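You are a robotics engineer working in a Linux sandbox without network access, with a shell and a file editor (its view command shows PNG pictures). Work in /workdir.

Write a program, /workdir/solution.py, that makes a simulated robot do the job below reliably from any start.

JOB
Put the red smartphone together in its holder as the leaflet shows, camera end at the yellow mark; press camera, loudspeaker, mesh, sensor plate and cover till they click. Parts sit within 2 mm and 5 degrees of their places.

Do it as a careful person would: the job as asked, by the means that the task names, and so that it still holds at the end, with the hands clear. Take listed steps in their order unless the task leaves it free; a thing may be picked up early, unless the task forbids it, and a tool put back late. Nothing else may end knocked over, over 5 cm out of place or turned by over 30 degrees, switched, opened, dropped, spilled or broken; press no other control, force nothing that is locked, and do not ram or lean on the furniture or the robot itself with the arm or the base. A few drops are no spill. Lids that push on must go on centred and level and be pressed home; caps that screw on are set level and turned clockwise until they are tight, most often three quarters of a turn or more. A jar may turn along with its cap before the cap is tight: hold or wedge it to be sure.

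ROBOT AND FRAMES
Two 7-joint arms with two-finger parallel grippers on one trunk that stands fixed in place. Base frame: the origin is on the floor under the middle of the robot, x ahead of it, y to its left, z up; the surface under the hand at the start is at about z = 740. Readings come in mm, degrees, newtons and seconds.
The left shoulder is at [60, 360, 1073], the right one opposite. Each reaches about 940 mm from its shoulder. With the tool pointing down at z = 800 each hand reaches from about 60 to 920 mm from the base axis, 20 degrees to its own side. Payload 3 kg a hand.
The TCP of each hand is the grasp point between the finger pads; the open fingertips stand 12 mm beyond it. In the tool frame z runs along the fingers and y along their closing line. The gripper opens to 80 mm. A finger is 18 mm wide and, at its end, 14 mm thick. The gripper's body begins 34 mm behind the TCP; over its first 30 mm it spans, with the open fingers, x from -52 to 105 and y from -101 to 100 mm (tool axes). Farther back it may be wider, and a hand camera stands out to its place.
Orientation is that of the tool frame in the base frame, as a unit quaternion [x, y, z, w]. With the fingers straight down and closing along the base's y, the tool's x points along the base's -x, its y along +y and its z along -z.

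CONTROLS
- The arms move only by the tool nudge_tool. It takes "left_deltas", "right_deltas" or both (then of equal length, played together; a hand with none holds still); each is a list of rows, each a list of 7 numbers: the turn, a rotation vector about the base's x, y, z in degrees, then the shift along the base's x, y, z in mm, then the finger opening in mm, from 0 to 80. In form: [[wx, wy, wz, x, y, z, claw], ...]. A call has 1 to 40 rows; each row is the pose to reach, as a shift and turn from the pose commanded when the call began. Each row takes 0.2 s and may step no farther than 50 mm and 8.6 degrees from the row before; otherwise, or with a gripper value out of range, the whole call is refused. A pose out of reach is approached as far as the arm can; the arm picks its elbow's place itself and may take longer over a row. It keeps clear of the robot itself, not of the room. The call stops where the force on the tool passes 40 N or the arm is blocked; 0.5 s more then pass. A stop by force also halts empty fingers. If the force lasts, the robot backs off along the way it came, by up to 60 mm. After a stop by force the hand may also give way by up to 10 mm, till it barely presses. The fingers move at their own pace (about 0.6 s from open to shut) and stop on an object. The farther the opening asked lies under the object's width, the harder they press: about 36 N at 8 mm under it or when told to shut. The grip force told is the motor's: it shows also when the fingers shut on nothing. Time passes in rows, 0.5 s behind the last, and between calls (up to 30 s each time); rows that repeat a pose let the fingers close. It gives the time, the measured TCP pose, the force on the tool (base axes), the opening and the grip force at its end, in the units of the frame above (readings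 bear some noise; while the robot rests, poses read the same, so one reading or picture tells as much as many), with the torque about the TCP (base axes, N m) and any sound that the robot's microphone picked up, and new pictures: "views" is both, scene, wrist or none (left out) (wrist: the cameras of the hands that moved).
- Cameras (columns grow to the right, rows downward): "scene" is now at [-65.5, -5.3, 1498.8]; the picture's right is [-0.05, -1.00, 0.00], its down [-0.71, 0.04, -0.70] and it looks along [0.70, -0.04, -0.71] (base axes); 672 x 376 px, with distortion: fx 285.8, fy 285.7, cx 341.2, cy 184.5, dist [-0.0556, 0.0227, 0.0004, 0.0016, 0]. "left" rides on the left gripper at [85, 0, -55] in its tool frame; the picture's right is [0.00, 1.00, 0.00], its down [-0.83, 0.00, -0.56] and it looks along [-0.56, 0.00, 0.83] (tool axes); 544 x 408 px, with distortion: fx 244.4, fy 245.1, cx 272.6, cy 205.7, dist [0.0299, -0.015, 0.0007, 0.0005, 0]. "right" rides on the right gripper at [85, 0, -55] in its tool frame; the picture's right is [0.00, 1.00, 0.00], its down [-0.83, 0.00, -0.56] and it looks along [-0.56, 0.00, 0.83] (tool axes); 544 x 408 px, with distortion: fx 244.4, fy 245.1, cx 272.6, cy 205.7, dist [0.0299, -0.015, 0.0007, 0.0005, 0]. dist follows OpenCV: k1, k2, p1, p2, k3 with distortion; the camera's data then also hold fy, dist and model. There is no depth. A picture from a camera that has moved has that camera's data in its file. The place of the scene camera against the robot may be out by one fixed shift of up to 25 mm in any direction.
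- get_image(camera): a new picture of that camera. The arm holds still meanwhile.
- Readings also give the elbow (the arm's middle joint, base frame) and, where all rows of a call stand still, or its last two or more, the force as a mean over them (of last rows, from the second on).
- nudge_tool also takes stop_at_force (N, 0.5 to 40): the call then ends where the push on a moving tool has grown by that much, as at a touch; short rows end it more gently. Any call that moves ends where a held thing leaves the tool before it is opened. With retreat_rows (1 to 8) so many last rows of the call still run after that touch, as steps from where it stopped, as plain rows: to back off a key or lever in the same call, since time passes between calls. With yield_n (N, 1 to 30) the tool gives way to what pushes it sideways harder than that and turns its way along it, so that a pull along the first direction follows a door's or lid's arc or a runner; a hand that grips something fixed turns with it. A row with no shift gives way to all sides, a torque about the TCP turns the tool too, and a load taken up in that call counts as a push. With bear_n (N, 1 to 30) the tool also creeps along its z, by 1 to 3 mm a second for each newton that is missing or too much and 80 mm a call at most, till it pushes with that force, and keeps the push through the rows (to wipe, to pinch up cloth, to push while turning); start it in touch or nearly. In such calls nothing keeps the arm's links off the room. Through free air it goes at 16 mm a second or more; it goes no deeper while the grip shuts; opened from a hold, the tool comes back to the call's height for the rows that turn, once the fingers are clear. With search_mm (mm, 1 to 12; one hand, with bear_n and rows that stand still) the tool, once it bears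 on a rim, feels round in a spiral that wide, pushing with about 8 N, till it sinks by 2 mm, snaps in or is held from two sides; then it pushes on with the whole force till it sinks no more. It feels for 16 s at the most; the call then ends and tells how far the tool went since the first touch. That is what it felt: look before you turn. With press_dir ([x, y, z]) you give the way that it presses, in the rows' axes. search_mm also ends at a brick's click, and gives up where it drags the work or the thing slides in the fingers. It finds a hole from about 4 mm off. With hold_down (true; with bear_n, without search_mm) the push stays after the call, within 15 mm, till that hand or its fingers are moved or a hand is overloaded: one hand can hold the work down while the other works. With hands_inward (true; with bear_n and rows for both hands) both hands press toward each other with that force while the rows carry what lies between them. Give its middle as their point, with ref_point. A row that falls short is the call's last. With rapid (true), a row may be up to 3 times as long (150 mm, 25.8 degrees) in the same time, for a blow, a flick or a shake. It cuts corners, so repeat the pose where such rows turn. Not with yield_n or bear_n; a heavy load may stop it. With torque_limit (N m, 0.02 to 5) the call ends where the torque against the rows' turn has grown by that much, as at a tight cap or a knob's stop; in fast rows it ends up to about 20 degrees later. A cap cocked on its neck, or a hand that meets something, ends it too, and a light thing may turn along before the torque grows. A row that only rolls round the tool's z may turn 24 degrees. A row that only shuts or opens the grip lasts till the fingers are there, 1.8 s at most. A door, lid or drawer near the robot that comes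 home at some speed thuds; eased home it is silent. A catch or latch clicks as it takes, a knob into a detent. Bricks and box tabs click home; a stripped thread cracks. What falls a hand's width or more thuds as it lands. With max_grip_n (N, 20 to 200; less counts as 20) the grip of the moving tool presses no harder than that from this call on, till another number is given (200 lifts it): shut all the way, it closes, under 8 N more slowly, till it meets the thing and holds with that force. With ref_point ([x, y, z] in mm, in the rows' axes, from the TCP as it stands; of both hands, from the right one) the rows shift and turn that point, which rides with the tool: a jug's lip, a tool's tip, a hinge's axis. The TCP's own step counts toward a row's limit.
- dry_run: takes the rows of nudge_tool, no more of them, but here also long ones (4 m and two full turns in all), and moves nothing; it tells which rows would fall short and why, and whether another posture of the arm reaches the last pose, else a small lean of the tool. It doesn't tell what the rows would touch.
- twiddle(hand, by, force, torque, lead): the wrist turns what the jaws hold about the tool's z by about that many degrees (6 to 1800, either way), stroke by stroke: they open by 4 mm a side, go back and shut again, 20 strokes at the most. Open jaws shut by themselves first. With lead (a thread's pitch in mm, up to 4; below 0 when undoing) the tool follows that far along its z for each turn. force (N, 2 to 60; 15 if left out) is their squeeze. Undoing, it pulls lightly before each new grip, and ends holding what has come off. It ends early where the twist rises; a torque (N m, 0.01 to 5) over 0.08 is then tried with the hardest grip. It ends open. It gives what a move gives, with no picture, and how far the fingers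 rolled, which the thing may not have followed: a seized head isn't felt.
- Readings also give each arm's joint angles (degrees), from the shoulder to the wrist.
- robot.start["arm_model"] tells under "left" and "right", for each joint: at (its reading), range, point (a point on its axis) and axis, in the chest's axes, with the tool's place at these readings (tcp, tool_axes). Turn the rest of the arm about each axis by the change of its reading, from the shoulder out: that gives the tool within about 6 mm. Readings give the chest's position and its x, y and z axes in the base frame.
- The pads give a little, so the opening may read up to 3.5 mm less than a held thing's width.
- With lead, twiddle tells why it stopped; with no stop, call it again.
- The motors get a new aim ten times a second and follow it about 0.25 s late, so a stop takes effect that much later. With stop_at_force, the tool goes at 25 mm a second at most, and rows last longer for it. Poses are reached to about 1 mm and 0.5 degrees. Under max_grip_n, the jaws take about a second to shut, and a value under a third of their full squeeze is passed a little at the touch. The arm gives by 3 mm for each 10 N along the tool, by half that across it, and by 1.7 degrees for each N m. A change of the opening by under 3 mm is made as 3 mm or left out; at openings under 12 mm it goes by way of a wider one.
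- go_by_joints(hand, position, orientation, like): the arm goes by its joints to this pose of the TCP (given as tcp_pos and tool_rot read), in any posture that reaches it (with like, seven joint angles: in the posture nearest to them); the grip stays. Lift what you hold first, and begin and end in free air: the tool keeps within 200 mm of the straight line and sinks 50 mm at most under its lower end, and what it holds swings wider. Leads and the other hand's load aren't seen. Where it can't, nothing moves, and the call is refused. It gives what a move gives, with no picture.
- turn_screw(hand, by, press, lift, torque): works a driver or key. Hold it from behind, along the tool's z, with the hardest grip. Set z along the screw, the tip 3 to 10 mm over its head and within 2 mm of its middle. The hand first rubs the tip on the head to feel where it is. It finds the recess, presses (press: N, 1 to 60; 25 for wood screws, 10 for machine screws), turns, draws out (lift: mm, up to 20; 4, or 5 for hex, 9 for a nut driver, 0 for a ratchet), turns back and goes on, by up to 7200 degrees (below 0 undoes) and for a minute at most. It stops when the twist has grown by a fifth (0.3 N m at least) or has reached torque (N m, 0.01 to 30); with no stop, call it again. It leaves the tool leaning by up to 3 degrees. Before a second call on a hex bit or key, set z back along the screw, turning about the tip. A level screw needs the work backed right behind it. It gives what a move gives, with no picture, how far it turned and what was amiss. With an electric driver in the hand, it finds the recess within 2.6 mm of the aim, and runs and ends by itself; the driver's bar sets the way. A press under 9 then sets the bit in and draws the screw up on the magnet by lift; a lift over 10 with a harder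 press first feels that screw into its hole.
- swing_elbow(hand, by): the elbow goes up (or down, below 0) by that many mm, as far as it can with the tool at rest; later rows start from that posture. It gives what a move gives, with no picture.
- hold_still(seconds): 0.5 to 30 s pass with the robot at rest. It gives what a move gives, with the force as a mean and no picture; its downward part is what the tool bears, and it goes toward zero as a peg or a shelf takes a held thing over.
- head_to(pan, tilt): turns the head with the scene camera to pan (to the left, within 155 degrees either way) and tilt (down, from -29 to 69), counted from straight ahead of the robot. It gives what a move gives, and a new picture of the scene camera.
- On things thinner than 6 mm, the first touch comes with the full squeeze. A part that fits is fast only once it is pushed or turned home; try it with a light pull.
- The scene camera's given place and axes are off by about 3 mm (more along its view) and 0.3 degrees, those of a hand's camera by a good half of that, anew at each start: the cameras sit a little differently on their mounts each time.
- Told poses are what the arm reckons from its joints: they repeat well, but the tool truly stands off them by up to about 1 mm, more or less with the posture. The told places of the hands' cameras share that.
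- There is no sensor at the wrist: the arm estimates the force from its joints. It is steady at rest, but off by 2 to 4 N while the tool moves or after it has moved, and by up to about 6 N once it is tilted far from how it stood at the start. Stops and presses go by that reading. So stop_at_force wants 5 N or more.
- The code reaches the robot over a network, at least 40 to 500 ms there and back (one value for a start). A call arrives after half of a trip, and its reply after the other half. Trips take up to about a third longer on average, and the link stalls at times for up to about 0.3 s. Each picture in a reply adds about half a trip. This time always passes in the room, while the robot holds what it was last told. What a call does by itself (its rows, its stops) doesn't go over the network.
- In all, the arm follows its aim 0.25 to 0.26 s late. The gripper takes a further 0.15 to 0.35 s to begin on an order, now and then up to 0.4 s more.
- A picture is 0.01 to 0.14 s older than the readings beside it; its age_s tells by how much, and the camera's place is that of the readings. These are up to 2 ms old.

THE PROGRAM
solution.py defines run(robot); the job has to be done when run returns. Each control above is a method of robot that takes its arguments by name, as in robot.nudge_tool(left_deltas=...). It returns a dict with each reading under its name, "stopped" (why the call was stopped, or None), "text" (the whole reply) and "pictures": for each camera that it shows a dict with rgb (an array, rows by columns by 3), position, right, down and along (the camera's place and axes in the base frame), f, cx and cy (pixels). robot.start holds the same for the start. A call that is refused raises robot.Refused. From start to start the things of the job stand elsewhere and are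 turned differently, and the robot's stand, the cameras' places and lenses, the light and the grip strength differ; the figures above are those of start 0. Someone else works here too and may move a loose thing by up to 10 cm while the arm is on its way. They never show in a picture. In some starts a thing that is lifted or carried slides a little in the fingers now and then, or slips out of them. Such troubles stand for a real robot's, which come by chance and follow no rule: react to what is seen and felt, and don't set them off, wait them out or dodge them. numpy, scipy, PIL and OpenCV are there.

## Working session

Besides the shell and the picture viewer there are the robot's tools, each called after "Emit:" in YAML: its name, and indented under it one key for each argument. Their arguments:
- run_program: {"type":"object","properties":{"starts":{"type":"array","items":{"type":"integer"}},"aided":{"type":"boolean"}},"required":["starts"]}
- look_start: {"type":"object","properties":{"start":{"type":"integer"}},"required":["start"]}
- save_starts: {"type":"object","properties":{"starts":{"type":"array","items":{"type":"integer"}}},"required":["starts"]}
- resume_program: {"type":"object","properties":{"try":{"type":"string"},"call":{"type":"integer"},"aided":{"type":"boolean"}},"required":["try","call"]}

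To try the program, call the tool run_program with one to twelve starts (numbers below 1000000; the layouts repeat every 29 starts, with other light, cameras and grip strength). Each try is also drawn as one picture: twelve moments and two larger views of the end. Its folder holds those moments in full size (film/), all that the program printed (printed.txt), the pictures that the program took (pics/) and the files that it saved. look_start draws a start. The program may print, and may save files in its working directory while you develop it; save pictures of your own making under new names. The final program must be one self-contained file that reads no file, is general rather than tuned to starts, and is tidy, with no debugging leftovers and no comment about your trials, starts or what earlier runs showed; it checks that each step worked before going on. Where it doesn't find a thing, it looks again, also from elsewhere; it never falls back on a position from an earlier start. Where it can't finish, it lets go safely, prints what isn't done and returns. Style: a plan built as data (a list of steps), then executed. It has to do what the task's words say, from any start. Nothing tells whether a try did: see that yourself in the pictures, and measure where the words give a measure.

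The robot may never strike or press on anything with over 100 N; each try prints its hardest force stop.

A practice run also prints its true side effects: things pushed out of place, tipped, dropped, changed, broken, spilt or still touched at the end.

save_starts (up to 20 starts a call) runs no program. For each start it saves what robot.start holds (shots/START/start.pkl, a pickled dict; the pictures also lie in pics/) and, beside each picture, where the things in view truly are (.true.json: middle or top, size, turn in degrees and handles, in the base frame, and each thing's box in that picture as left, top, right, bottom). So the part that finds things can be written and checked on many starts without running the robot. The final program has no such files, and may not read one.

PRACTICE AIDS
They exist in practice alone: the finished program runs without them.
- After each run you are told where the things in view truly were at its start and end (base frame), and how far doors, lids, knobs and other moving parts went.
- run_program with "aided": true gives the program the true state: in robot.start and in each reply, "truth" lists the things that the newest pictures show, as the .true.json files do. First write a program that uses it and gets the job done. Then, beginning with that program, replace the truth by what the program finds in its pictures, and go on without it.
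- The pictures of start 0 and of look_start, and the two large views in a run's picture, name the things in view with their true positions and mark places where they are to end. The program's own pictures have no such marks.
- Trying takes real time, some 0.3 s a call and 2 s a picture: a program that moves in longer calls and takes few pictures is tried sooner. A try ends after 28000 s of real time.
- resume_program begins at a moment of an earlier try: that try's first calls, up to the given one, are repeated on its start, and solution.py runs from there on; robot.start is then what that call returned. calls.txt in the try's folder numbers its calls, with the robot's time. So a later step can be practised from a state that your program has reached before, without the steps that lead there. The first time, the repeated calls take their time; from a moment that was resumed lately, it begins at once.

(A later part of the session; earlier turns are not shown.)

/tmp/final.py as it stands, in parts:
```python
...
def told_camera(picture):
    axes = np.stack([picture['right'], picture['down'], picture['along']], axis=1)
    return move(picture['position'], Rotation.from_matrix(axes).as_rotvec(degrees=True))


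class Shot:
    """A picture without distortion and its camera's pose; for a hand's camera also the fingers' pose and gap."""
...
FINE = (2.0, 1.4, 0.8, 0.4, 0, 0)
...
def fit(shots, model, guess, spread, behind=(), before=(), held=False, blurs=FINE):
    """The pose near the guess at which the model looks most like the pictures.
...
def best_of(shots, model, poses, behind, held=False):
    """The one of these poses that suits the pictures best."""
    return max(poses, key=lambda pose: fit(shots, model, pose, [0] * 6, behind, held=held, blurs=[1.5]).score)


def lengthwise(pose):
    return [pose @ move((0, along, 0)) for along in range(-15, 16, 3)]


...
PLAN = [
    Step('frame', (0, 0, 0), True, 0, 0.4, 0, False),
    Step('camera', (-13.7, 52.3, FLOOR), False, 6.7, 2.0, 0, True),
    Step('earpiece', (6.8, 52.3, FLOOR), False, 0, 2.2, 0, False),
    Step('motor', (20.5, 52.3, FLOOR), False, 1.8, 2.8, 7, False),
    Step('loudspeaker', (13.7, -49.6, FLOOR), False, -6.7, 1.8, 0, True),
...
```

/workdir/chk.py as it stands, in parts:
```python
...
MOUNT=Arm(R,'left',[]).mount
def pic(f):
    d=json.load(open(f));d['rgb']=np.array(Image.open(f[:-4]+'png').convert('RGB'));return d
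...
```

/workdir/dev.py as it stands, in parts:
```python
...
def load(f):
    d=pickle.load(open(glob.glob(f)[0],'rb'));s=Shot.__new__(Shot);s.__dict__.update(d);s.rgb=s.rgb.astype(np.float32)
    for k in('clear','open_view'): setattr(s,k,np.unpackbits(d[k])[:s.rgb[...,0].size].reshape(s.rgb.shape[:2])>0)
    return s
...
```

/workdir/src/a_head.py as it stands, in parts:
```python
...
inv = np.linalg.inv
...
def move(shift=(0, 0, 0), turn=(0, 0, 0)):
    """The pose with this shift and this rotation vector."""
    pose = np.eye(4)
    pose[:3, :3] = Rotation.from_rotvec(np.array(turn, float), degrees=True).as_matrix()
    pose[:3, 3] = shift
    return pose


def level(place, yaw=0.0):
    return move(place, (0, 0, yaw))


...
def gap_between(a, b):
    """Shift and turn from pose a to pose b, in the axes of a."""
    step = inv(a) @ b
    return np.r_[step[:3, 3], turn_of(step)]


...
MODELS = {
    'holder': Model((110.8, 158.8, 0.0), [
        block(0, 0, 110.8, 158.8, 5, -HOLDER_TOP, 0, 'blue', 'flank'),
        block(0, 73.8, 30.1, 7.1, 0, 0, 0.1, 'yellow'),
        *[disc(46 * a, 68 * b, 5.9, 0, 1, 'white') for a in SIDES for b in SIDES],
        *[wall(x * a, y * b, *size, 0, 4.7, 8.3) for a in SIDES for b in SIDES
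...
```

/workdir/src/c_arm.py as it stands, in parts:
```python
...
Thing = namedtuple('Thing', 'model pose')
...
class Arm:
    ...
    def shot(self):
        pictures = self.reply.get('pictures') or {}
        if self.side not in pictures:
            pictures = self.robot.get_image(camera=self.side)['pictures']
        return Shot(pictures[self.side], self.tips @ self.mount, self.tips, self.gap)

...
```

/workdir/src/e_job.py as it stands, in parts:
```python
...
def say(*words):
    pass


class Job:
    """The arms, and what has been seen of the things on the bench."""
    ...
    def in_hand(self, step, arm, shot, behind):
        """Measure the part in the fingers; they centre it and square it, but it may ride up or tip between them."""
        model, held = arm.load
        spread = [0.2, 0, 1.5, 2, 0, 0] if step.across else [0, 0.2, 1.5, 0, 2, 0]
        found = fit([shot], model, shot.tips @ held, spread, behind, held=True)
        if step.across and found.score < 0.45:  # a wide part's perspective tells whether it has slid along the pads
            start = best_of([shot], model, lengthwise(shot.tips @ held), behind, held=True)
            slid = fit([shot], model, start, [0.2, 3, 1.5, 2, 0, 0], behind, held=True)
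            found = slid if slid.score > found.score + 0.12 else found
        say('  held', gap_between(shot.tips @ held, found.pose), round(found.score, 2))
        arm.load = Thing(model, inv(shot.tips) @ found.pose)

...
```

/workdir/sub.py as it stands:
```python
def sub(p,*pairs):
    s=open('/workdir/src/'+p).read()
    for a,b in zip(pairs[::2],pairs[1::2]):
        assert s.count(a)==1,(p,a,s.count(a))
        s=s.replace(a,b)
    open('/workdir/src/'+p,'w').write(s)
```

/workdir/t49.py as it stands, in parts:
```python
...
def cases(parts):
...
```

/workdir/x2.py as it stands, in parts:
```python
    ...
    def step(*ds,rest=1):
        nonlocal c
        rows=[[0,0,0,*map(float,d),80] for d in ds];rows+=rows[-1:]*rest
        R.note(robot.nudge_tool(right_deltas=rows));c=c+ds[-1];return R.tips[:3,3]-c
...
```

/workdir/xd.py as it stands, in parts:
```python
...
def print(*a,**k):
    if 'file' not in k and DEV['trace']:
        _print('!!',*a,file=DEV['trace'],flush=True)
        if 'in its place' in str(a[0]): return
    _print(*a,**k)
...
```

View /workdir/m.png

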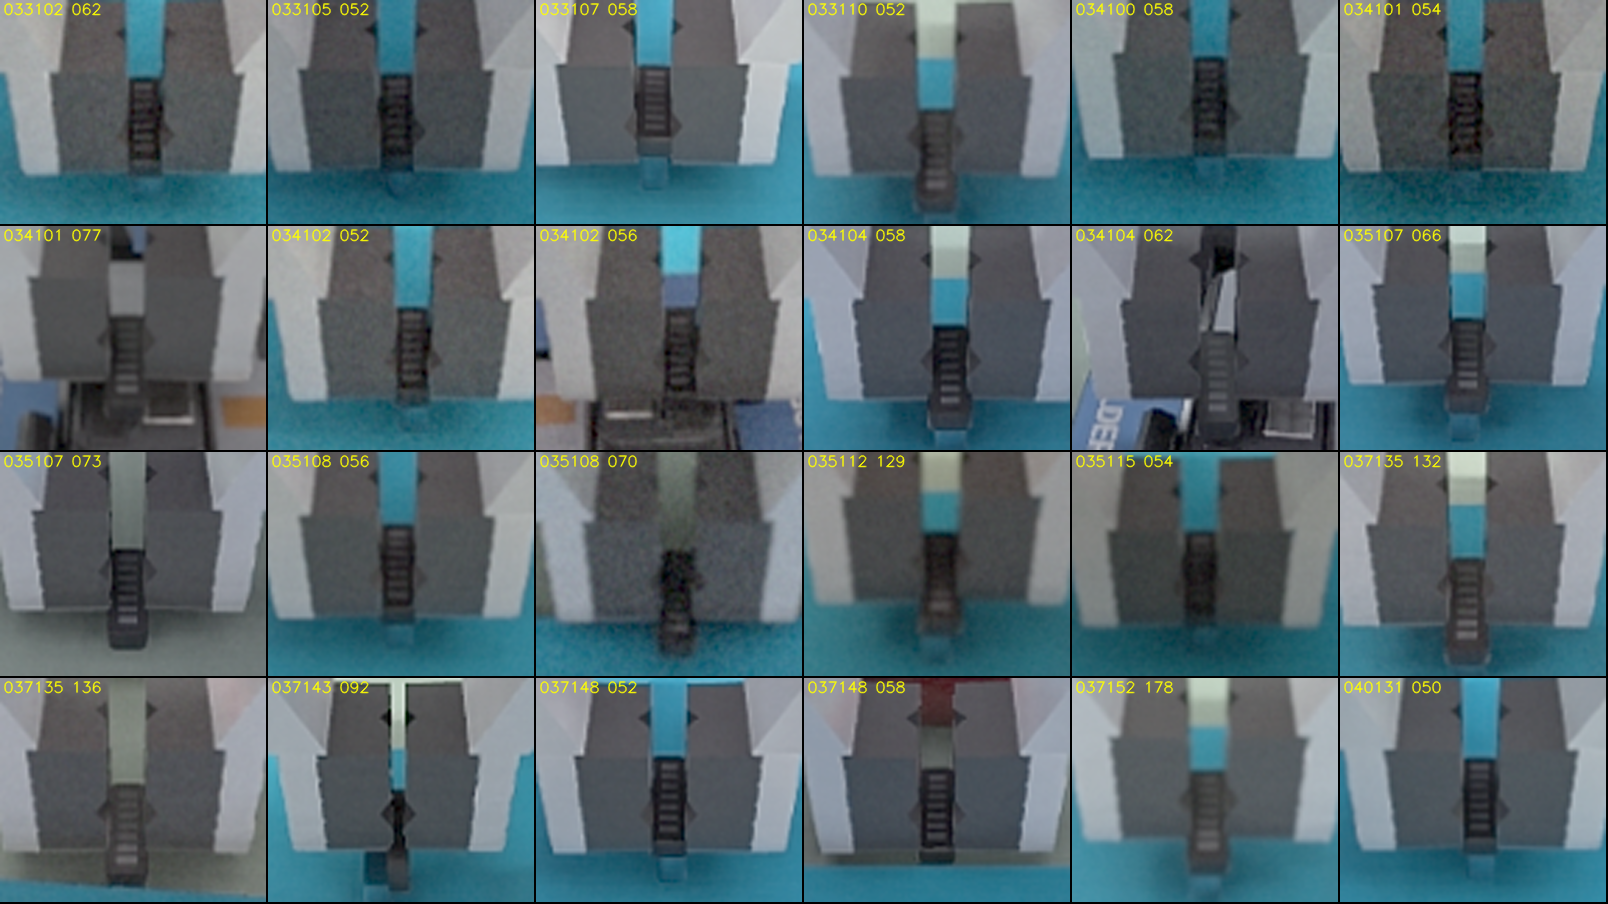

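```bash
cd /workdir && cp -r src old/src9 && python - <<'E'
from sub import sub
sub('src/e_job.py','''        model, held = arm.load
        spread = [0.2, 0, 1.5, 2, 0, 0] if step.across else [0, 0.2, 1.5, 0, 2, 0]
        found = fit([shot], model, shot.tips @ held, spread, behind, held=True)
        if step.across and found.score < 0.45:  # a wide part's perspective tells whether it has slid along the pads
            start = best_of([shot], model, lengthwise(shot.tips @ held), behind, held=True)
            slid = fit([shot], model, start, [0.2, 3, 1.5, 2, 0, 0], behind, held=True)
            found = slid if slid.score > found.score + 0.12 else found
        say('  held', gap_between(shot.tips @ held, found.pose), round(found.score, 2))
''','''        model, guess = arm.load.model, shot.tips @ arm.load.pose
        spread = [0.2, 0, 1.5, 2, 0, 0] if step.across else [0, 0.2, 1.5, 0, 2, 0]
        found = fit([shot], model, guess, spread, behind, held=True)
        if step.across and found.score < 0.45:  # a wide part's perspective tells whether it has slid along the pads
            start = best_of([shot], model, lengthwise(guess), behind, held=True)
            slid = fit([shot], model, start, [0.2, 3, 1.5, 2, 0, 0], behind, held=True)
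            found = slid if slid.score > found.score + 0.12 else found
        elif found.score < 0.45:                # a narrow one that has ridden up can be mistaken for a tipped one
            for up in range(-3, 5):
                ridden = fit([shot], model, guess @ move((0, 0, up)), spread, behind, held=True, blurs=FINE[2:])
                found = ridden if ridden.score > found.score + 0.03 else found
        say('  held', gap_between(guess, found.pose), round(found.score, 2))
''')
E
cat > t47.py <<'E'
from chk import *
import sys,time
def sh(run,n,gap):
    f=glob.glob(f'runs/{run}/pics/{n:03d}_*.json')[0];d=pic(f);cam=told_camera(d)
    return Shot(d,cam,cam@inv(MOUNT),gap),d
m=MODELS['earpiece']
s,d=sh('042_start166',77,11.9)
class A: pass
for dz in (-4,-3,-2,-1,0,1,2,3,4):
    hold=level((0,1.45,2.66-dz),0)@move(turn=(0,-5,0));a=A();a.load=Thing(m,inv(hold));t=time.time()
    Job.in_hand(None,PLAN[2],a,s,[])
    print(dz,gap_between(inv(hold),a.load.pose).round(2),round(time.time()-t,2))
import t49
for run,part,n,T,tr,sc in t49.cases(['mesh','motor']):
    if sc>0.2: continue
    s=load(f'runs/{run}/s{n}_*');a=A();a.load=Thing(MODELS[part],inv(T));Job.in_hand(None,PLAN[5],a,s,[])
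    print(run,part,gap_between(inv(T),a.load.pose)[[2,4]].round(1),tr)
E
python t47.py
```

```text
-4 [ 0.   -0.04  0.21 -0.   -2.55 -0.  ] 0.02
-3 [ 0.03 -0.06 -0.02  0.    8.33 -0.  ] 0.02
-2 [-0.05 -0.05 -0.88  0.   11.41  0.  ] 0.02
-1 [-0.05 -0.02  1.8  -0.    0.15 -0.  ] 0.02
0 [-0.   -0.03  0.76 -0.    0.5   0.  ] 0.02
1 [ 0.   -0.03 -0.24 -0.    0.63 -0.  ] 0.02
2 [-0.01 -0.03 -1.23  0.    0.81  0.  ] 0.02
3 [ 0.02  0.08 -0.01  0.    2.09 -0.  ] 0.02
4 [ 0.    0.09 -0.94  0.    2.13 -0.  ] 0.02
033_start105 mesh [ 0.4 -7. ]  [ 0.95 -0.34  1.25] tilt 0 exp 0.5
033_start107 mesh [ 1.6 -3.7]  [-1.    0.06  3.18] tilt 5 exp 0.1
034_start100 mesh [ 1.  -8.3]  [-0.16 -0.41  1.43] tilt 1 exp 0.2
034_start101 mesh [ 1.  -8.3]  [-1.44 -0.82  1.9 ] tilt 0 exp 0.1
034_start101 mesh [-1.2  5.7]  [-0.24  0.27  0.33] tilt 0 exp 0.2
034_start102 mesh [-0.8 -9.2]  [-0.24  0.13 -0.55] tilt 0 exp 0.3
034_start104 mesh [0.5 7.2]  [ 0.39 -0.19  1.96] tilt 1 exp 0.0
034_start104 mesh [-1.3 -0. ]  [0.93 0.38 0.33] tilt 0 exp 0.2
035_start107 mesh [-0.1  4.2]  [-0.71 -0.66  1.81] tilt 4 exp 0.1
035_start108 mesh [0.8 0.7]  [0.36 0.03 0.34] tilt 1 exp 0.2
035_start108 mesh [0.6 0.7]  [ 0.41 -0.54  0.61] tilt 17 exp 19.1
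035_start112 mesh [0.4 3.9]  [ 0.46 -0.18  0.73] tilt 1 exp 0.2
035_start115 mesh [ 0.7 -4.9]  [-0.81  0.08  2.09] tilt 0 exp 0.4
037_start143 mesh [-0.  -2.2]  [ 0.4  -0.25 -2.01] tilt 88 exp 0.2
040_start131 mesh [-0.4 -6.4]  [ 0.6  -0.53 -0.3 ] tilt 0 exp 0.1
040_start135 mesh [ 0.6 -0.9]  [ 0.17 -0.18  1.54] tilt 0 exp 0.0
041_start130 mesh [0.6 7.5]  [0.09 0.24 1.44] tilt 0 exp 0.2
041_start137 mesh [0.9 1.3]  [-0.22  0.33  1.65] tilt 16 exp 0.1
041_start137 mesh [ 1.8 -5.8]  [ 0.38  0.21 -0.5 ] tilt 0 exp 0.1
041_start144 mesh [1.5 0.7]  [-0.04  0.52  1.57] tilt 1 exp 0.0
045_start166 mesh [0.6 4.5]  [-0.17 -0.39  0.68] tilt 0 exp 0.0
045_start169 mesh [-0.   5.7]  [0.29 0.13 1.69] tilt 0 exp 0.2
045_start170 mesh [0.4 6.9]  [1.57 0.71 1.16] tilt 0 exp 0.2Traceback (most recent call last):
  File "<stdin>", line 2, in <module>
  File "/workdir/sub.py", line 2, in sub
    s=open('/workdir/src/'+p).read()
      ~~~~^^^^^^^^^^^^^^^^^^^
FileNotFoundError: [Errno 2] No such file or directory: '/workdir/src/src/e_job.py'
```

```bash
cd /workdir && python - <<'E'
from sub import sub
sub('e_job.py','''        model, held = arm.load
        spread = [0.2, 0, 1.5, 2, 0, 0] if step.across else [0, 0.2, 1.5, 0, 2, 0]
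        found = fit([shot], model, shot.tips @ held, spread, behind, held=True)
        if step.across and found.score < 0.45:  # a wide part's perspective tells whether it has slid along the pads
            start = best_of([shot], model, lengthwise(shot.tips @ held), behind, held=True)
            slid = fit([shot], model, start, [0.2, 3, 1.5, 2, 0, 0], behind, held=True)
            found = slid if slid.score > found.score + 0.12 else found
        say('  held', gap_between(shot.tips @ held, found.pose), round(found.score, 2))
''','''        model, guess = arm.load.model, shot.tips @ arm.load.pose
        spread = [0.2, 0, 1.5, 2, 0, 0] if step.across else [0, 0.2, 1.5, 0, 2, 0]
        found = fit([shot], model, guess, spread, behind, held=True)
        if step.across and found.score < 0.45:  # a wide part's perspective tells whether it has slid along the pads
            start = best_of([shot], model, lengthwise(guess), behind, held=True)
            slid = fit([shot], model, start, [0.2, 3, 1.5, 2, 0, 0], behind, held=True)
            found = slid if slid.score > found.score + 0.12 else found
        elif found.score < 0.45:                # a narrow one that has ridden up can be mistaken for a tipped one
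            for up in range(-3, 5):
                ridden = fit([shot], model, guess @ move((0, 0, up)), spread, behind, held=True, blurs=FINE[2:])
                found = ridden if ridden.score > found.score + 0.03 else found
        say('  held', gap_between(guess, found.pose), round(found.score, 2))
''')
E
python t47.py
```

```text
-4 [-0.   -0.02  4.75 -0.   -0.04 -0.  ] 0.12
-3 [-0.   -0.02  3.75 -0.   -0.04 -0.  ] 0.12
-2 [-0.   -0.02  2.75 -0.   -0.04 -0.  ] 0.13
-1 [-0.05 -0.02  1.8  -0.    0.15 -0.  ] 0.02
0 [-0.   -0.03  0.76 -0.    0.5   0.  ] 0.02
1 [ 0.   -0.03 -0.24 -0.    0.63 -0.  ] 0.02
2 [-0.01 -0.03 -1.23  0.    0.81  0.  ] 0.02
3 [-0.   -0.02 -2.25 -0.   -0.04 -0.  ] 0.12
4 [-0.   -0.03 -3.23 -0.    0.88 -0.  ] 0.11
033_start105 mesh [1.5 1.4]  [ 0.95 -0.34  1.25] tilt 0 exp 0.5
033_start107 mesh [2.8 4.7]  [-1.    0.06  3.18] tilt 5 exp 0.1
034_start100 mesh [2.2 0.6]  [-0.16 -0.41  1.43] tilt 1 exp 0.2
034_start101 mesh [2.1 0.5]  [-1.44 -0.82  1.9 ] tilt 0 exp 0.1
034_start101 mesh [ 0.2 -1.9]  [-0.24  0.27  0.33] tilt 0 exp 0.2
034_start102 mesh [0.2 0.6]  [-0.24  0.13 -0.55] tilt 0 exp 0.3
034_start104 mesh [ 1.8 -1.7]  [ 0.39 -0.19  1.96] tilt 1 exp 0.0
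034_start104 mesh [-1.3 -0. ]  [0.93 0.38 0.33] tilt 0 exp 0.2
035_start107 mesh [ 1.1 -4.5]  [-0.71 -0.66  1.81] tilt 4 exp 0.1
035_start108 mesh [0.8 0.7]  [0.36 0.03 0.34] tilt 1 exp 0.2
035_start108 mesh [0.6 0.7]  [ 0.41 -0.54  0.61] tilt 17 exp 19.1
035_start112 mesh [ 1.1 -1.7]  [ 0.46 -0.18  0.73] tilt 1 exp 0.2
035_start115 mesh [1.6 1.7]  [-0.81  0.08  2.09] tilt 0 exp 0.4
037_start143 mesh [ 3.9 -2.7]  [ 0.4  -0.25 -2.01] tilt 88 exp 0.2
040_start131 mesh [0.7 1.4]  [ 0.6  -0.53 -0.3 ] tilt 0 exp 0.1
040_start135 mesh [ 0.6 -0.9]  [ 0.17 -0.18  1.54] tilt 0 exp 0.0
041_start130 mesh [ 1.7 -1.1]  [0.09 0.24 1.44] tilt 0 exp 0.2
041_start137 mesh [1.2 3.3]  [-0.22  0.33  1.65] tilt 16 exp 0.1
041_start137 mesh [ 0.3 -0.2]  [ 0.38  0.21 -0.5 ] tilt 0 exp 0.1
041_start144 mesh [1.5 0.7]  [-0.04  0.52  1.57] tilt 1 exp 0.0
045_start166 mesh [ 1.4 -1.4]  [-0.17 -0.39  0.68] tilt 0 exp 0.0
045_start169 mesh [ 1.2 -2.6]  [0.29 0.13 1.69] tilt 0 exp 0.2
045_start170 mesh [ 1.7 -2.1]  [1.57 0.71 1.16] tilt 0 exp 0.2
```

```bash
cd /workdir && python fin.py && cp solution.py old/final_v4.py && cp -r src old/src10 && python -c "import ast;ast.parse(open('solution.py').read())" && grep -n "say(\|truth\|open(\|pickle" solution.py
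```

```text
1575 lines
```

Emit:
run_program:
  starts: [172,173,174,175,176,177,178,179,180,181,182,183]

```text
start 172: the program ran to its end; ended at 508 s after 232 calls; force stops 0; side effects: none; picture: runs/046_start172/film.png
truly, at the start (base frame, mm): compact phone frame middle [767.0, 193.0, 752.0], turned -86.0 degrees; earpiece middle [624.0, -234.0, 752.0], turned -90.0 degrees; vibration motor middle [574.0, -232.0, 752.0], turned -96.0 degrees; charging port board middle [676.0, -236.0, 752.0], turned -96.0 degrees; small main board middle [781.0, -241.0, 752.0], turned -91.0 degrees; compact battery middle [769.0, -158.0, 753.0], turned -95.0 degrees; twin camera middle [695.0, -155.0, 753.0], turned -97.0 degrees; loudspeaker middle [639.0, -153.0, 752.0], turned -90.0 degrees; slotted speaker mesh middle [583.0, -150.0, 751.0], turned -93.0 degrees; fingerprint sensor plate middle [728.0, -239.0, 750.0], turned -95.0 degrees; compact back cover middle [603.0, -8.0, 745.0], turned -57.0 degrees; new small screen middle [640.0, -370.0, 752.0], turned -90.0 degrees; parts mat middle [677.0, -196.0, 745.0], turned -93.0 degrees; parts mat middle [728.0, -370.0, 745.0], turned -90.0 degrees; parts mat middle [769.0, 149.0, 745.0], turned -88.0 degrees; keypad middle [712.0, -505.0, 762.0], turned -90.0 degrees
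truly, at the end (base frame, mm): compact phone frame middle [748.0, -30.0, 754.0], turned -90.0 degrees; compact battery middle [738.0, -30.0, 758.0], turned -90.0 degrees; compact back cover middle [748.0, -30.0, 759.0], turned -90.0 degrees; new small screen middle [640.0, -370.0, 752.0], turned -90.0 degrees; keypad middle [712.0, -505.0, 762.0], turned -90.0 degrees; parts mat middle [728.0, -370.0, 745.0], turned -90.0 degrees; front cover middle [738.0, -505.0, 760.0], turned -90.0 degrees; cracked small screen middle [764.0, -505.0, 760.0], turned -90.0 degrees; parts mat middle [677.0, -196.0, 745.0], turned -93.0 degrees; red scrap tray middle [738.0, -635.0, 751.0], turned -90.0 degrees
frame: in its place
camera: in its place
earpiece: in its place
motor: in its place
loudspeaker: in its place
mesh: in its place
port board: in its place
main board: in its place
sensor plate: in its place
battery: in its place
cover: in its place

start 173: the program ran to its end; ended at 522 s after 221 calls; force stops 0; side effects: none; picture: runs/046_start173/film.png
truly, at the start (base frame, mm): compact phone frame middle [526.0, 131.0, 752.0], turned -50.0 degrees; earpiece middle [759.0, -178.0, 752.0], turned -45.0 degrees; vibration motor middle [722.0, -211.0, 752.0], turned -51.0 degrees; charging port board middle [797.0, -143.0, 752.0], turned -51.0 degrees; small main board middle [876.0, -72.0, 752.0], turned -46.0 degrees; compact battery middle [809.0, -22.0, 753.0], turned -50.0 degrees; twin camera middle [754.0, -71.0, 753.0], turned -52.0 degrees; loudspeaker middle [713.0, -109.0, 752.0], turned -45.0 degrees; slotted speaker mesh middle [671.0, -147.0, 751.0], turned -48.0 degrees; fingerprint sensor plate middle [836.0, -108.0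, 750.0], turned -50.0 degrees; compact back cover middle [531.0, -8.0, 747.0], turned 123.0 degrees; parts mat middle [553.0, 97.0, 745.0], turned -52.0 degrees; leaflet middle [913.0, 225.0, 873.0], turned -34.0 degrees; new small screen middle [856.0, -304.0, 752.0], turned -45.0 degrees
truly, at the end (base frame, mm): compact phone frame middle [692.0, 13.0, 754.0], turned -45.0 degrees; small main board middle [714.0, 36.0, 757.0], turned -45.0 degrees; compact battery middle [685.0, 6.0, 758.0], turned -45.0 degrees; twin camera middle [719.0, 59.0, 759.0], turned -45.0 degrees; compact back cover middle [692.0, 13.0, 759.0], turned -45.0 degrees; parts mat middle [553.0, 97.0, 745.0], turned -52.0 degrees
frame: in its place
camera: in its place
earpiece: in its place
motor: in its place
loudspeaker: in its place
mesh: in its place
port board: in its place
main board: in its place
sensor plate: in its place
battery: in its place
cover: in its place

start 174: the program ran to its end; ended at 526 s after 217 calls; force stops 0; side effects: none; picture: runs/046_start174/film.png
truly, at the start (base frame, mm): compact phone frame middle [814.0, 185.0, 752.0], turned -95.0 degrees; earpiece middle [643.0, -254.0, 752.0], turned -87.0 degrees; vibration motor middle [593.0, -254.0, 752.0], turned -93.0 degrees; charging port board middle [695.0, -254.0, 752.0], turned -93.0 degrees; small main board middle [801.0, -255.0, 752.0], turned -88.0 degrees; compact battery middle [785.0, -173.0, 753.0], turned -92.0 degrees; twin camera middle [711.0, -172.0, 753.0], turned -94.0 degrees; loudspeaker middle [655.0, -172.0, 752.0], turned -87.0 degrees; slotted speaker mesh middle [599.0, -172.0, 751.0], turned -90.0 degrees; fingerprint sensor plate middle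 [747.0, -255.0, 750.0], turned -92.0 degrees; compact back cover middle [630.0, 78.0, 745.0], turned 35.0 degrees; new small screen middle [640.0, -370.0, 752.0], turned -90.0 degrees; parts mat middle [728.0, -370.0, 745.0], turned -90.0 degrees; parts mat middle [695.0, -214.0, 745.0], turned -90.0 degrees; keypad middle [712.0, -505.0, 762.0], turned -90.0 degrees; front cover middle [738.0, -505.0, 760.0], turned -90.0 degrees
truly, at the end (base frame, mm): compact phone frame middle [748.0, -30.0, 754.0], turned -90.0 degrees; compact battery middle [738.0, -30.0, 758.0], turned -90.0 degrees; compact back cover middle [748.0, -30.0, 759.0], turned -90.0 degrees; new small screen middle [640.0, -370.0, 752.0], turned -90.0 degrees; keypad middle [712.0, -505.0, 762.0], turned -90.0 degrees; parts mat middle [728.0, -370.0, 745.0], turned -90.0 degrees; front cover middle [738.0, -505.0, 760.0], turned -90.0 degrees; cracked small screen middle [764.0, -505.0, 760.0], turned -90.0 degrees; parts mat middle [695.0, -214.0, 745.0], turned -90.0 degrees; red scrap tray middle [738.0, -635.0, 751.0], turned -90.0 degrees
frame: in its place
camera: in its place
earpiece: in its place
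motor: in its place
loudspeaker: in its place
mesh: in its place
port board: in its place
main board: the right arm stopped in row 14 (right hand): the held thing left the tool; trying again
main board: in its place
sensor plate: in its place
battery: in its place
cover: in its place

start 175: the program ran to its end; ended at 535 s after 233 calls; force stops 0; side effects: none; picture: runs/046_start175/film.png
truly, at the start (base frame, mm): compact phone frame middle [730.0, 190.0, 752.0], turned -88.0 degrees; earpiece middle [688.0, -234.0, 752.0], turned -90.0 degrees; vibration motor middle [638.0, -232.0, 752.0], turned -96.0 degrees; charging port board middle [740.0, -237.0, 752.0], turned -96.0 degrees; small main board middle [846.0, -241.0, 752.0], turned -91.0 degrees; compact battery middle [834.0, -159.0, 753.0], turned -95.0 degrees; twin camera middle [760.0, -156.0, 753.0], turned -97.0 degrees; loudspeaker middle [704.0, -153.0, 752.0], turned -90.0 degrees; slotted speaker mesh middle [648.0, -151.0, 751.0], turned -93.0 degrees; fingerprint sensor plate middle [792.0, -239.0, 750.0], turned -95.0 degrees; compact back cover middle [703.0, 75.0, 747.0], turned 84.0 degrees; new small screen middle [640.0, -370.0, 752.0], turned -90.0 degrees; parts mat middle [731.0, 146.0, 745.0], turned -90.0 degrees; parts mat middle [728.0, -370.0, 745.0], turned -90.0 degrees; parts mat middle [742.0, -197.0, 745.0], turned -93.0 degrees; keypad middle [712.0, -505.0, 762.0], turned -90.0 degrees
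truly, at the end (base frame, mm): compact phone frame middle [748.0, -30.0, 754.0], turned -90.0 degrees; small main board middle [780.0, -30.0, 757.0], turned -90.0 degrees; compact battery middle [739.0, -30.0, 758.0], turned -90.0 degrees; twin camera middle [801.0, -16.0, 759.0], turned -90.0 degrees; compact back cover middle [748.0, -30.0, 759.0], turned -90.0 degrees; new small screen middle [640.0, -370.0, 752.0], turned -90.0 degrees; keypad middle [712.0, -505.0, 762.0], turned -90.0 degrees; parts mat middle [728.0, -370.0, 745.0], turned -90.0 degrees; front cover middle [738.0, -505.0, 760.0], turned -90.0 degrees; cracked small screen middle [764.0, -505.0, 760.0], turned -90.0 degrees; red scrap tray middle [738.0, -635.0, 751.0], turned -90.0 degrees; parts mat middle [742.0, -197.0, 745.0], turned -93.0 degrees; parts mat middle [731.0, 146.0, 745.0], turned -90.0 degrees
frame: in its place
camera: in its place
earpiece: in its place
motor: in its place
loudspeaker: in its place
mesh: in its place
port board: in its place
main board: in its place
sensor plate: in its place
battery: in its place
cover: in its place

start 176: the program ran to its end; ended at 559 s after 253 calls; force stops 0; side effects: none; picture: runs/046_start176/film.png
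truly, at the start (base frame, mm): compact phone frame middle [715.0, 166.0, 752.0], turned -83.0 degrees; earpiece middle [680.0, -224.0, 752.0], turned -85.0 degrees; vibration motor middle [630.0, -226.0, 752.0], turned -91.0 degrees; charging port board middle [732.0, -222.0, 752.0], turned -91.0 degrees; small main board middle [838.0, -217.0, 752.0], turned -86.0 degrees; compact battery middle [819.0, -136.0, 753.0], turned -90.0 degrees; twin camera middle [745.0, -139.0, 753.0], turned -92.0 degrees; loudspeaker middle [689.0, -141.0, 752.0], turned -85.0 degrees; slotted speaker mesh middle [633.0, -144.0, 751.0], turned -88.0 degrees; fingerprint sensor plate middle [784.0, -219.0, 750.0], turned -90.0 degrees; compact back cover middle [873.0, 94.0, 745.0], turned 12.0 degrees; parts mat middle [718.0, 123.0, 745.0], turned -85.0 degrees; new small screen middle [640.0, -370.0, 752.0], turned -90.0 degrees; parts mat middle [731.0, -182.0, 745.0], turned -88.0 degrees; parts mat middle [728.0, -370.0, 745.0], turned -90.0 degrees
truly, at the end (base frame, mm): compact phone frame middle [748.0, -30.0, 754.0], turned -90.0 degrees; compact back cover middle [748.0, -30.0, 759.0], turned -90.0 degrees; new small screen middle [640.0, -370.0, 752.0], turned -90.0 degrees; keypad middle [712.0, -505.0, 762.0], turned -90.0 degrees; parts mat middle [728.0, -370.0, 745.0], turned -90.0 degrees; front cover middle [738.0, -505.0, 760.0], turned -90.0 degrees; cracked small screen middle [764.0, -505.0, 760.0], turned -90.0 degrees; red scrap tray middle [738.0, -635.0, 751.0], turned -90.0 degrees; parts mat middle [731.0, -182.0, 745.0], turned -88.0 degrees
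frame: in its place
camera: in its place
earpiece: in its place
motor: in its place
loudspeaker: in its place
mesh: in its place
port board: in its place
main board: in its place
sensor plate: in its place
battery: in its place
cover: in its place

start 177: the program ran to its end; ended at 558 s after 235 calls; force stops 0; side effects: none; picture: runs/046_start177/film.png
truly, at the start (base frame, mm): compact phone frame middle [664.0, 277.0, 752.0], turned -89.0 degrees; earpiece middle [612.0, -148.0, 752.0], turned -87.0 degrees; vibration motor middle [562.0, -147.0, 752.0], turned -93.0 degrees; charging port board middle [664.0, -148.0, 752.0], turned -93.0 degrees; small main board middle [770.0, -149.0, 752.0], turned -88.0 degrees; compact battery middle [755.0, -67.0, 753.0], turned -92.0 degrees; twin camera middle [681.0, -66.0, 753.0], turned -94.0 degrees; loudspeaker middle [625.0, -66.0, 752.0], turned -87.0 degrees; slotted speaker mesh middle [569.0, -65.0, 751.0], turned -90.0 degrees; fingerprint sensor plate middle [716.0, -149.0, 750.0], turned -92.0 degrees; compact back cover middle [598.0, 49.0, 745.0], turned 88.0 degrees; new small screen middle [640.0, -270.0, 752.0], turned -90.0 degrees; parts mat middle [664.0, -108.0, 745.0], turned -90.0 degrees; parts mat middle [728.0, -270.0, 745.0], turned -90.0 degrees; parts mat middle [663.0, 233.0, 745.0], turned -91.0 degrees; keypad middle [712.0, -405.0, 762.0], turned -90.0 degrees
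truly, at the end (base frame, mm): compact phone frame middle [748.0, 70.0, 754.0], turned -90.0 degrees; compact back cover middle [748.0, 70.0, 759.0], turned -90.0 degrees; keypad middle [712.0, -405.0, 762.0], turned -90.0 degrees; new small screen middle [640.0, -270.0, 752.0], turned -90.0 degrees; front cover middle [738.0, -405.0, 760.0], turned -90.0 degrees; cracked small screen middle [764.0, -405.0, 760.0], turned -90.0 degrees; red scrap tray middle [738.0, -535.0, 751.0], turned -90.0 degrees; parts mat middle [663.0, 233.0, 745.0], turned -91.0 degrees; parts mat middle [728.0, -270.0, 745.0], turned -90.0 degrees; parts mat middle [664.0, -108.0, 745.0], turned -90.0 degrees
frame: in its place
camera: in its place
earpiece: in its place
motor: in its place
loudspeaker: in its place
mesh: in its place
port board: in its place
main board: in its place
sensor plate: in its place
battery: in its place
cover: in its place

start 178: the program ran to its end; ended at 531 s after 220 calls; force stops 0; side effects: none; picture: runs/046_start178/film.png
truly, at the start (base frame, mm): compact phone frame middle [666.0, 167.0, 752.0], turned -78.0 degrees; earpiece middle [682.0, -244.0, 752.0], turned -81.0 degrees; vibration motor middle [633.0, -249.0, 752.0], turned -87.0 degrees; charging port board middle [734.0, -238.0, 752.0], turned -87.0 degrees; small main board middle [839.0, -226.0, 752.0], turned -82.0 degrees; compact battery middle [814.0, -146.0, 753.0], turned -86.0 degrees; twin camera middle [741.0, -155.0, 753.0], turned -88.0 degrees; loudspeaker middle [685.0, -161.0, 752.0], turned -81.0 degrees; slotted speaker mesh middle [629.0, -167.0, 751.0], turned -84.0 degrees; fingerprint sensor plate middle [786.0, -232.0, 750.0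], turned -86.0 degrees; compact back cover middle [700.0, 66.0, 748.0], turned 82.0 degrees; parts mat middle [673.0, 124.0, 745.0], turned -80.0 degrees; new small screen middle [640.0, -370.0, 752.0], turned -90.0 degrees; parts mat middle [728.0, -370.0, 745.0], turned -90.0 degrees; keypad middle [712.0, -505.0, 762.0], turned -90.0 degrees; front cover middle [738.0, -505.0, 760.0], turned -90.0 degrees
truly, at the end (base frame, mm): compact phone frame middle [748.0, -30.0, 754.0], turned -90.0 degrees; small main board middle [780.0, -30.0, 757.0], turned -90.0 degrees; compact battery middle [738.0, -30.0, 758.0], turned -90.0 degrees; twin camera middle [800.0, -16.0, 759.0], turned -90.0 degrees; compact back cover middle [748.0, -30.0, 759.0], turned -90.0 degrees; new small screen middle [640.0, -370.0, 752.0], turned -90.0 degrees; keypad middle [712.0, -505.0, 762.0], turned -90.0 degrees; front cover middle [738.0, -505.0, 760.0], turned -90.0 degrees; parts mat middle [728.0, -370.0, 745.0], turned -90.0 degrees; cracked small screen middle [764.0, -505.0, 760.0], turned -90.0 degrees; red scrap tray middle [738.0, -635.0, 751.0], turned -90.0 degrees; parts mat middle [729.0, -198.0, 745.0], turned -84.0 degrees; parts mat middle [673.0, 124.0, 745.0], turned -80.0 degrees
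frame: in its place
camera: in its place
earpiece: in its place
motor: in its place
loudspeaker: in its place
mesh: in its place
port board: in its place
main board: in its place
sensor plate: in its place
battery: in its place
cover: in its place

start 179: the program ran to its end; ended at 958 s after 321 calls; force stops 0; side effects: none; picture: runs/046_start179/film.png
truly, at the start (base frame, mm): compact phone frame middle [705.0, 225.0, 752.0], turned -102.0 degrees; earpiece middle [654.0, -187.0, 752.0], turned -91.0 degrees; vibration motor middle [604.0, -184.0, 752.0], turned -97.0 degrees; charging port board middle [706.0, -190.0, 752.0], turned -97.0 degrees; small main board middle [811.0, -197.0, 752.0], turned -92.0 degrees; compact battery middle [801.0, -114.0, 753.0], turned -96.0 degrees; twin camera middle [727.0, -109.0, 753.0], turned -98.0 degrees; loudspeaker middle [671.0, -106.0, 752.0], turned -91.0 degrees; slotted speaker mesh middle [615.0, -102.0, 751.0], turned -94.0 degrees; fingerprint sensor plate middle [758.0, -193.0, 750.0], turned -96.0 degrees; compact back cover middle [616.0, 129.0, 747.0], turned -174.0 degrees; new small screen middle [640.0, -320.0, 752.0], turned -90.0 degrees; parts mat middle [728.0, -320.0, 745.0], turned -90.0 degrees; keypad middle [712.0, -455.0, 762.0], turned -90.0 degrees; front cover middle [738.0, -455.0, 760.0], turned -90.0 degrees; parts mat middle [708.0, -150.0, 745.0], turned -94.0 degrees
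truly, at the end (base frame, mm): compact phone frame middle [748.0, 20.0, 754.0], turned -90.0 degrees; earpiece middle [801.0, 13.0, 758.0], turned -90.0 degrees; vibration motor middle [801.0, -1.0, 758.0], turned 91.0 degrees; charging port board middle [698.0, 34.0, 757.0], turned -91.0 degrees; compact battery middle [738.0, 20.0, 758.0], turned -90.0 degrees; twin camera middle [800.0, 34.0, 759.0], turned -90.0 degrees; loudspeaker middle [698.0, 6.0, 758.0], turned -90.0 degrees; slotted speaker mesh middle [694.0, 6.0, 761.0], turned -91.0 degrees; fingerprint sensor plate middle [780.0, 20.0, 760.0], turned -90.0 degrees; compact back cover middle [748.0, 20.0, 759.0], turned -90.0 degrees; new small screen middle [640.0, -320.0, 752.0], turned -90.0 degrees; keypad middle [712.0, -455.0, 762.0], turned -90.0 degrees; front cover middle [738.0, -455.0, 760.0], turned -90.0 degrees; cracked small screen middle [764.0, -455.0, 760.0], turned -90.0 degrees; parts mat middle [728.0, -320.0, 745.0], turned -90.0 degrees; red scrap tray middle [738.0, -585.0, 751.0], turned -90.0 degrees
frame: the left arm stopped in row 13 (left hand): the held thing left the tool; trying again
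frame: in its place
camera: in its place
earpiece: in its place
motor: in its place
loudspeaker: the right arm stopped in row 4 (right hand): the held thing left the tool; trying again
loudspeaker: in its place
mesh: in its place
port board: in its place
main board: in its place
sensor plate: in its place
battery: in its place
cover: in its place

start 180: the program ran to its end; ended at 591 s after 255 calls; force stops 0; side effects: none; picture: runs/046_start180/film.png
truly, at the start (base frame, mm): compact phone frame middle [733.0, 167.0, 752.0], turned -87.0 degrees; earpiece middle [691.0, -241.0, 752.0], turned -87.0 degrees; vibration motor middle [641.0, -241.0, 752.0], turned -93.0 degrees; charging port board middle [743.0, -241.0, 752.0], turned -93.0 degrees; small main board middle [849.0, -241.0, 752.0], turned -88.0 degrees; compact battery middle [833.0, -159.0, 753.0], turned -92.0 degrees; twin camera middle [759.0, -159.0, 753.0], turned -94.0 degrees; loudspeaker middle [703.0, -159.0, 752.0], turned -87.0 degrees; slotted speaker mesh middle [647.0, -159.0, 751.0], turned -90.0 degrees; fingerprint sensor plate middle [795.0, -241.0, 750.0], turned -92.0 degrees; compact back cover middle [586.0, 29.0, 745.0], turned 160.0 degrees; parts mat middle [734.0, 123.0, 745.0], turned -89.0 degrees; new small screen middle [640.0, -370.0, 752.0], turned -90.0 degrees; parts mat middle [728.0, -370.0, 745.0], turned -90.0 degrees; parts mat middle [743.0, -201.0, 745.0], turned -90.0 degrees; keypad middle [712.0, -505.0, 762.0], turned -90.0 degrees
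truly, at the end (base frame, mm): compact phone frame middle [748.0, -30.0, 754.0], turned -90.0 degrees; small main board middle [780.0, -30.0, 757.0], turned -90.0 degrees; compact battery middle [738.0, -29.0, 758.0], turned -90.0 degrees; twin camera middle [800.0, -16.0, 759.0], turned -91.0 degrees; compact back cover middle [748.0, -30.0, 759.0], turned -90.0 degrees; new small screen middle [640.0, -370.0, 752.0], turned -90.0 degrees; keypad middle [712.0, -505.0, 762.0], turned -90.0 degrees; front cover middle [738.0, -505.0, 760.0], turned -90.0 degrees; parts mat middle [728.0, -370.0, 745.0], turned -90.0 degrees; cracked small screen middle [764.0, -505.0, 760.0], turned -90.0 degrees; red scrap tray middle [738.0, -635.0, 751.0], turned -90.0 degrees; parts mat middle [743.0, -201.0, 745.0], turned -90.0 degrees
frame: in its place
camera: in its place
earpiece: the right arm stopped in row 6 (right hand): the held thing left the tool; trying again
earpiece: in its place
motor: in its place
loudspeaker: in its place
mesh: in its place
port board: in its place
main board: in its place
sensor plate: in its place
battery: in its place
cover: the right arm stopped in row 17 (right hand): the held thing left the tool; trying again
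cover: in its place

start 181: the program ran to its end; ended at 523 s after 230 calls; force stops 0; side effects: none; picture: runs/046_start181/film.png
truly, at the start (base frame, mm): compact phone frame middle [733.0, 173.0, 752.0], turned -84.0 degrees; earpiece middle [683.0, -241.0, 752.0], turned -79.0 degrees; vibration motor middle [633.0, -248.0, 752.0], turned -85.0 degrees; charging port board middle [734.0, -234.0, 752.0], turned -85.0 degrees; small main board middle [839.0, -220.0, 752.0], turned -80.0 degrees; compact battery middle [812.0, -141.0, 753.0], turned -84.0 degrees; twin camera middle [739.0, -151.0, 753.0], turned -86.0 degrees; loudspeaker middle [684.0, -158.0, 752.0], turned -79.0 degrees; slotted speaker mesh middle [628.0, -166.0, 751.0], turned -82.0 degrees; fingerprint sensor plate middle [786.0, -227.0, 750.0], turned -84.0 degrees; compact back cover middle [619.0, 57.0, 747.0], turned 126.0 degrees; new small screen middle [640.0, -370.0, 752.0], turned -90.0 degrees; parts mat middle [728.0, -370.0, 745.0], turned -90.0 degrees; keypad middle [712.0, -505.0, 762.0], turned -90.0 degrees; front cover middle [738.0, -505.0, 760.0], turned -90.0 degrees; cracked small screen middle [764.0, -505.0, 760.0], turned -90.0 degrees
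truly, at the end (base frame, mm): compact phone frame middle [748.0, -30.0, 754.0], turned -90.0 degrees; small main board middle [780.0, -30.0, 757.0], turned -90.0 degrees; compact battery middle [738.0, -29.0, 758.0], turned -90.0 degrees; twin camera middle [800.0, -16.0, 759.0], turned -91.0 degrees; compact back cover middle [748.0, -30.0, 759.0], turned -90.0 degrees; new small screen middle [640.0, -370.0, 752.0], turned -90.0 degrees; keypad middle [712.0, -505.0, 762.0], turned -90.0 degrees; front cover middle [738.0, -505.0, 760.0], turned -90.0 degrees; parts mat middle [728.0, -370.0, 745.0], turned -90.0 degrees; cracked small screen middle [764.0, -505.0, 760.0], turned -90.0 degrees; red scrap tray middle [738.0, -635.0, 751.0], turned -90.0 degrees; parts mat middle [729.0, -195.0, 745.0], turned -82.0 degrees
frame: the left arm stopped in row 9 (left hand): the held thing left the tool; trying again
frame: in its place
camera: in its place
earpiece: in its place
motor: in its place
loudspeaker: in its place
mesh: in its place
port board: in its place
main board: in its place
sensor plate: in its place
battery: in its place
cover: in its place

start 182: the program ran to its end; ended at 632 s after 244 calls; force stops 0; side effects: none; picture: runs/046_start182/film.png
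truly, at the start (base frame, mm): compact phone frame middle [733.0, 240.0, 752.0], turned -88.0 degrees; earpiece middle [668.0, -203.0, 752.0], turned -85.0 degrees; vibration motor middle [618.0, -204.0, 752.0], turned -91.0 degrees; charging port board middle [720.0, -201.0, 752.0], turned -91.0 degrees; small main board middle [825.0, -198.0, 752.0], turned -86.0 degrees; compact battery middle [807.0, -117.0, 753.0], turned -90.0 degrees; twin camera middle [733.0, -119.0, 753.0], turned -92.0 degrees; loudspeaker middle [677.0, -120.0, 752.0], turned -85.0 degrees; slotted speaker mesh middle [621.0, -122.0, 751.0], turned -88.0 degrees; fingerprint sensor plate middle [771.0, -200.0, 750.0], turned -90.0 degrees; compact back cover middle [590.0, 79.0, 745.0], turned 15.0 degrees; new small screen middle [640.0, -320.0, 752.0], turned -90.0 degrees; parts mat middle [718.0, -161.0, 745.0], turned -88.0 degrees; parts mat middle [728.0, -320.0, 745.0], turned -90.0 degrees; parts mat middle [733.0, 196.0, 745.0], turned -90.0 degrees; keypad middle [712.0, -455.0, 762.0], turned -90.0 degrees
truly, at the end (base frame, mm): compact phone frame middle [748.0, 20.0, 754.0], turned -90.0 degrees; earpiece middle [800.0, 13.0, 758.0], turned -90.0 degrees; vibration motor middle [800.0, 0.0, 758.0], turned -90.0 degrees; charging port board middle [698.0, 34.0, 757.0], turned -90.0 degrees; compact battery middle [738.0, 20.0, 758.0], turned -90.0 degrees; twin camera middle [800.0, 34.0, 759.0], turned -90.0 degrees; loudspeaker middle [698.0, 7.0, 758.0], turned -90.0 degrees; slotted speaker mesh middle [694.0, 7.0, 761.0], turned -90.0 degrees; fingerprint sensor plate middle [780.0, 20.0, 760.0], turned -90.0 degrees; compact back cover middle [748.0, 20.0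, 759.0], turned -90.0 degrees; new small screen middle [640.0, -320.0, 752.0], turned -90.0 degrees; keypad middle [712.0, -455.0, 762.0], turned -90.0 degrees; front cover middle [738.0, -455.0, 760.0], turned -90.0 degrees; cracked small screen middle [764.0, -455.0, 760.0], turned -90.0 degrees; parts mat middle [728.0, -320.0, 745.0], turned -90.0 degrees; red scrap tray middle [738.0, -585.0, 751.0], turned -90.0 degrees
frame: in its place
camera: in its place
earpiece: in its place
motor: in its place
loudspeaker: in its place
mesh: in its place
port board: in its place
main board: in its place
sensor plate: in its place
battery: in its place
cover: in its place

start 183: the program ran to its end; ended at 607 s after 224 calls; force stops 0; side effects: none; picture: runs/046_start183/film.png
truly, at the start (base frame, mm): compact phone frame middle [645.0, 177.0, 752.0], turned -77.0 degrees; earpiece middle [682.0, -240.0, 752.0], turned -78.0 degrees; vibration motor middle [632.0, -248.0, 752.0], turned -84.0 degrees; charging port board middle [733.0, -232.0, 752.0], turned -84.0 degrees; small main board middle [838.0, -214.0, 752.0], turned -79.0 degrees; compact battery middle [808.0, -136.0, 753.0], turned -83.0 degrees; twin camera middle [735.0, -148.0, 753.0], turned -85.0 degrees; loudspeaker middle [680.0, -157.0, 752.0], turned -78.0 degrees; slotted speaker mesh middle [625.0, -166.0, 751.0], turned -81.0 degrees; fingerprint sensor plate middle [784.0, -223.0, 750.0], turned -83.0 degrees; compact back cover middle [661.0, 88.0, 748.0], turned -82.0 degrees; new small screen middle [640.0, -370.0, 752.0], turned -90.0 degrees; parts mat middle [728.0, -370.0, 745.0], turned -90.0 degrees; keypad middle [712.0, -505.0, 762.0], turned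 -90.0 degrees; front cover middle [738.0, -505.0, 760.0], turned -90.0 degrees; parts mat middle [653.0, 134.0, 745.0], turned -79.0 degrees
truly, at the end (base frame, mm): compact phone frame middle [748.0, -30.0, 754.0], turned -90.0 degrees; small main board middle [780.0, -30.0, 757.0], turned -90.0 degrees; compact battery middle [738.0, -30.0, 758.0], turned -90.0 degrees; twin camera middle [800.0, -16.0, 759.0], turned -90.0 degrees; compact back cover middle [748.0, -30.0, 759.0], turned -90.0 degrees; new small screen middle [640.0, -370.0, 752.0], turned -90.0 degrees; keypad middle [712.0, -505.0, 762.0], turned -90.0 degrees; parts mat middle [728.0, -370.0, 745.0], turned -90.0 degrees; front cover middle [738.0, -505.0, 760.0], turned -90.0 degrees; cracked small screen middle [764.0, -505.0, 760.0], turned -90.0 degrees; red scrap tray middle [738.0, -635.0, 751.0], turned -90.0 degrees; parts mat middle [653.0, 134.0, 745.0], turned -79.0 degrees; parts mat middle [726.0, -192.0, 745.0], turned -81.0 degrees
frame: in its place
camera: in its place
earpiece: in its place
motor: in its place
loudspeaker: in its place
mesh: in its place
port board: in its place
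main board: in its place
sensor plate: in its place
battery: in its place
cover: in its place
```

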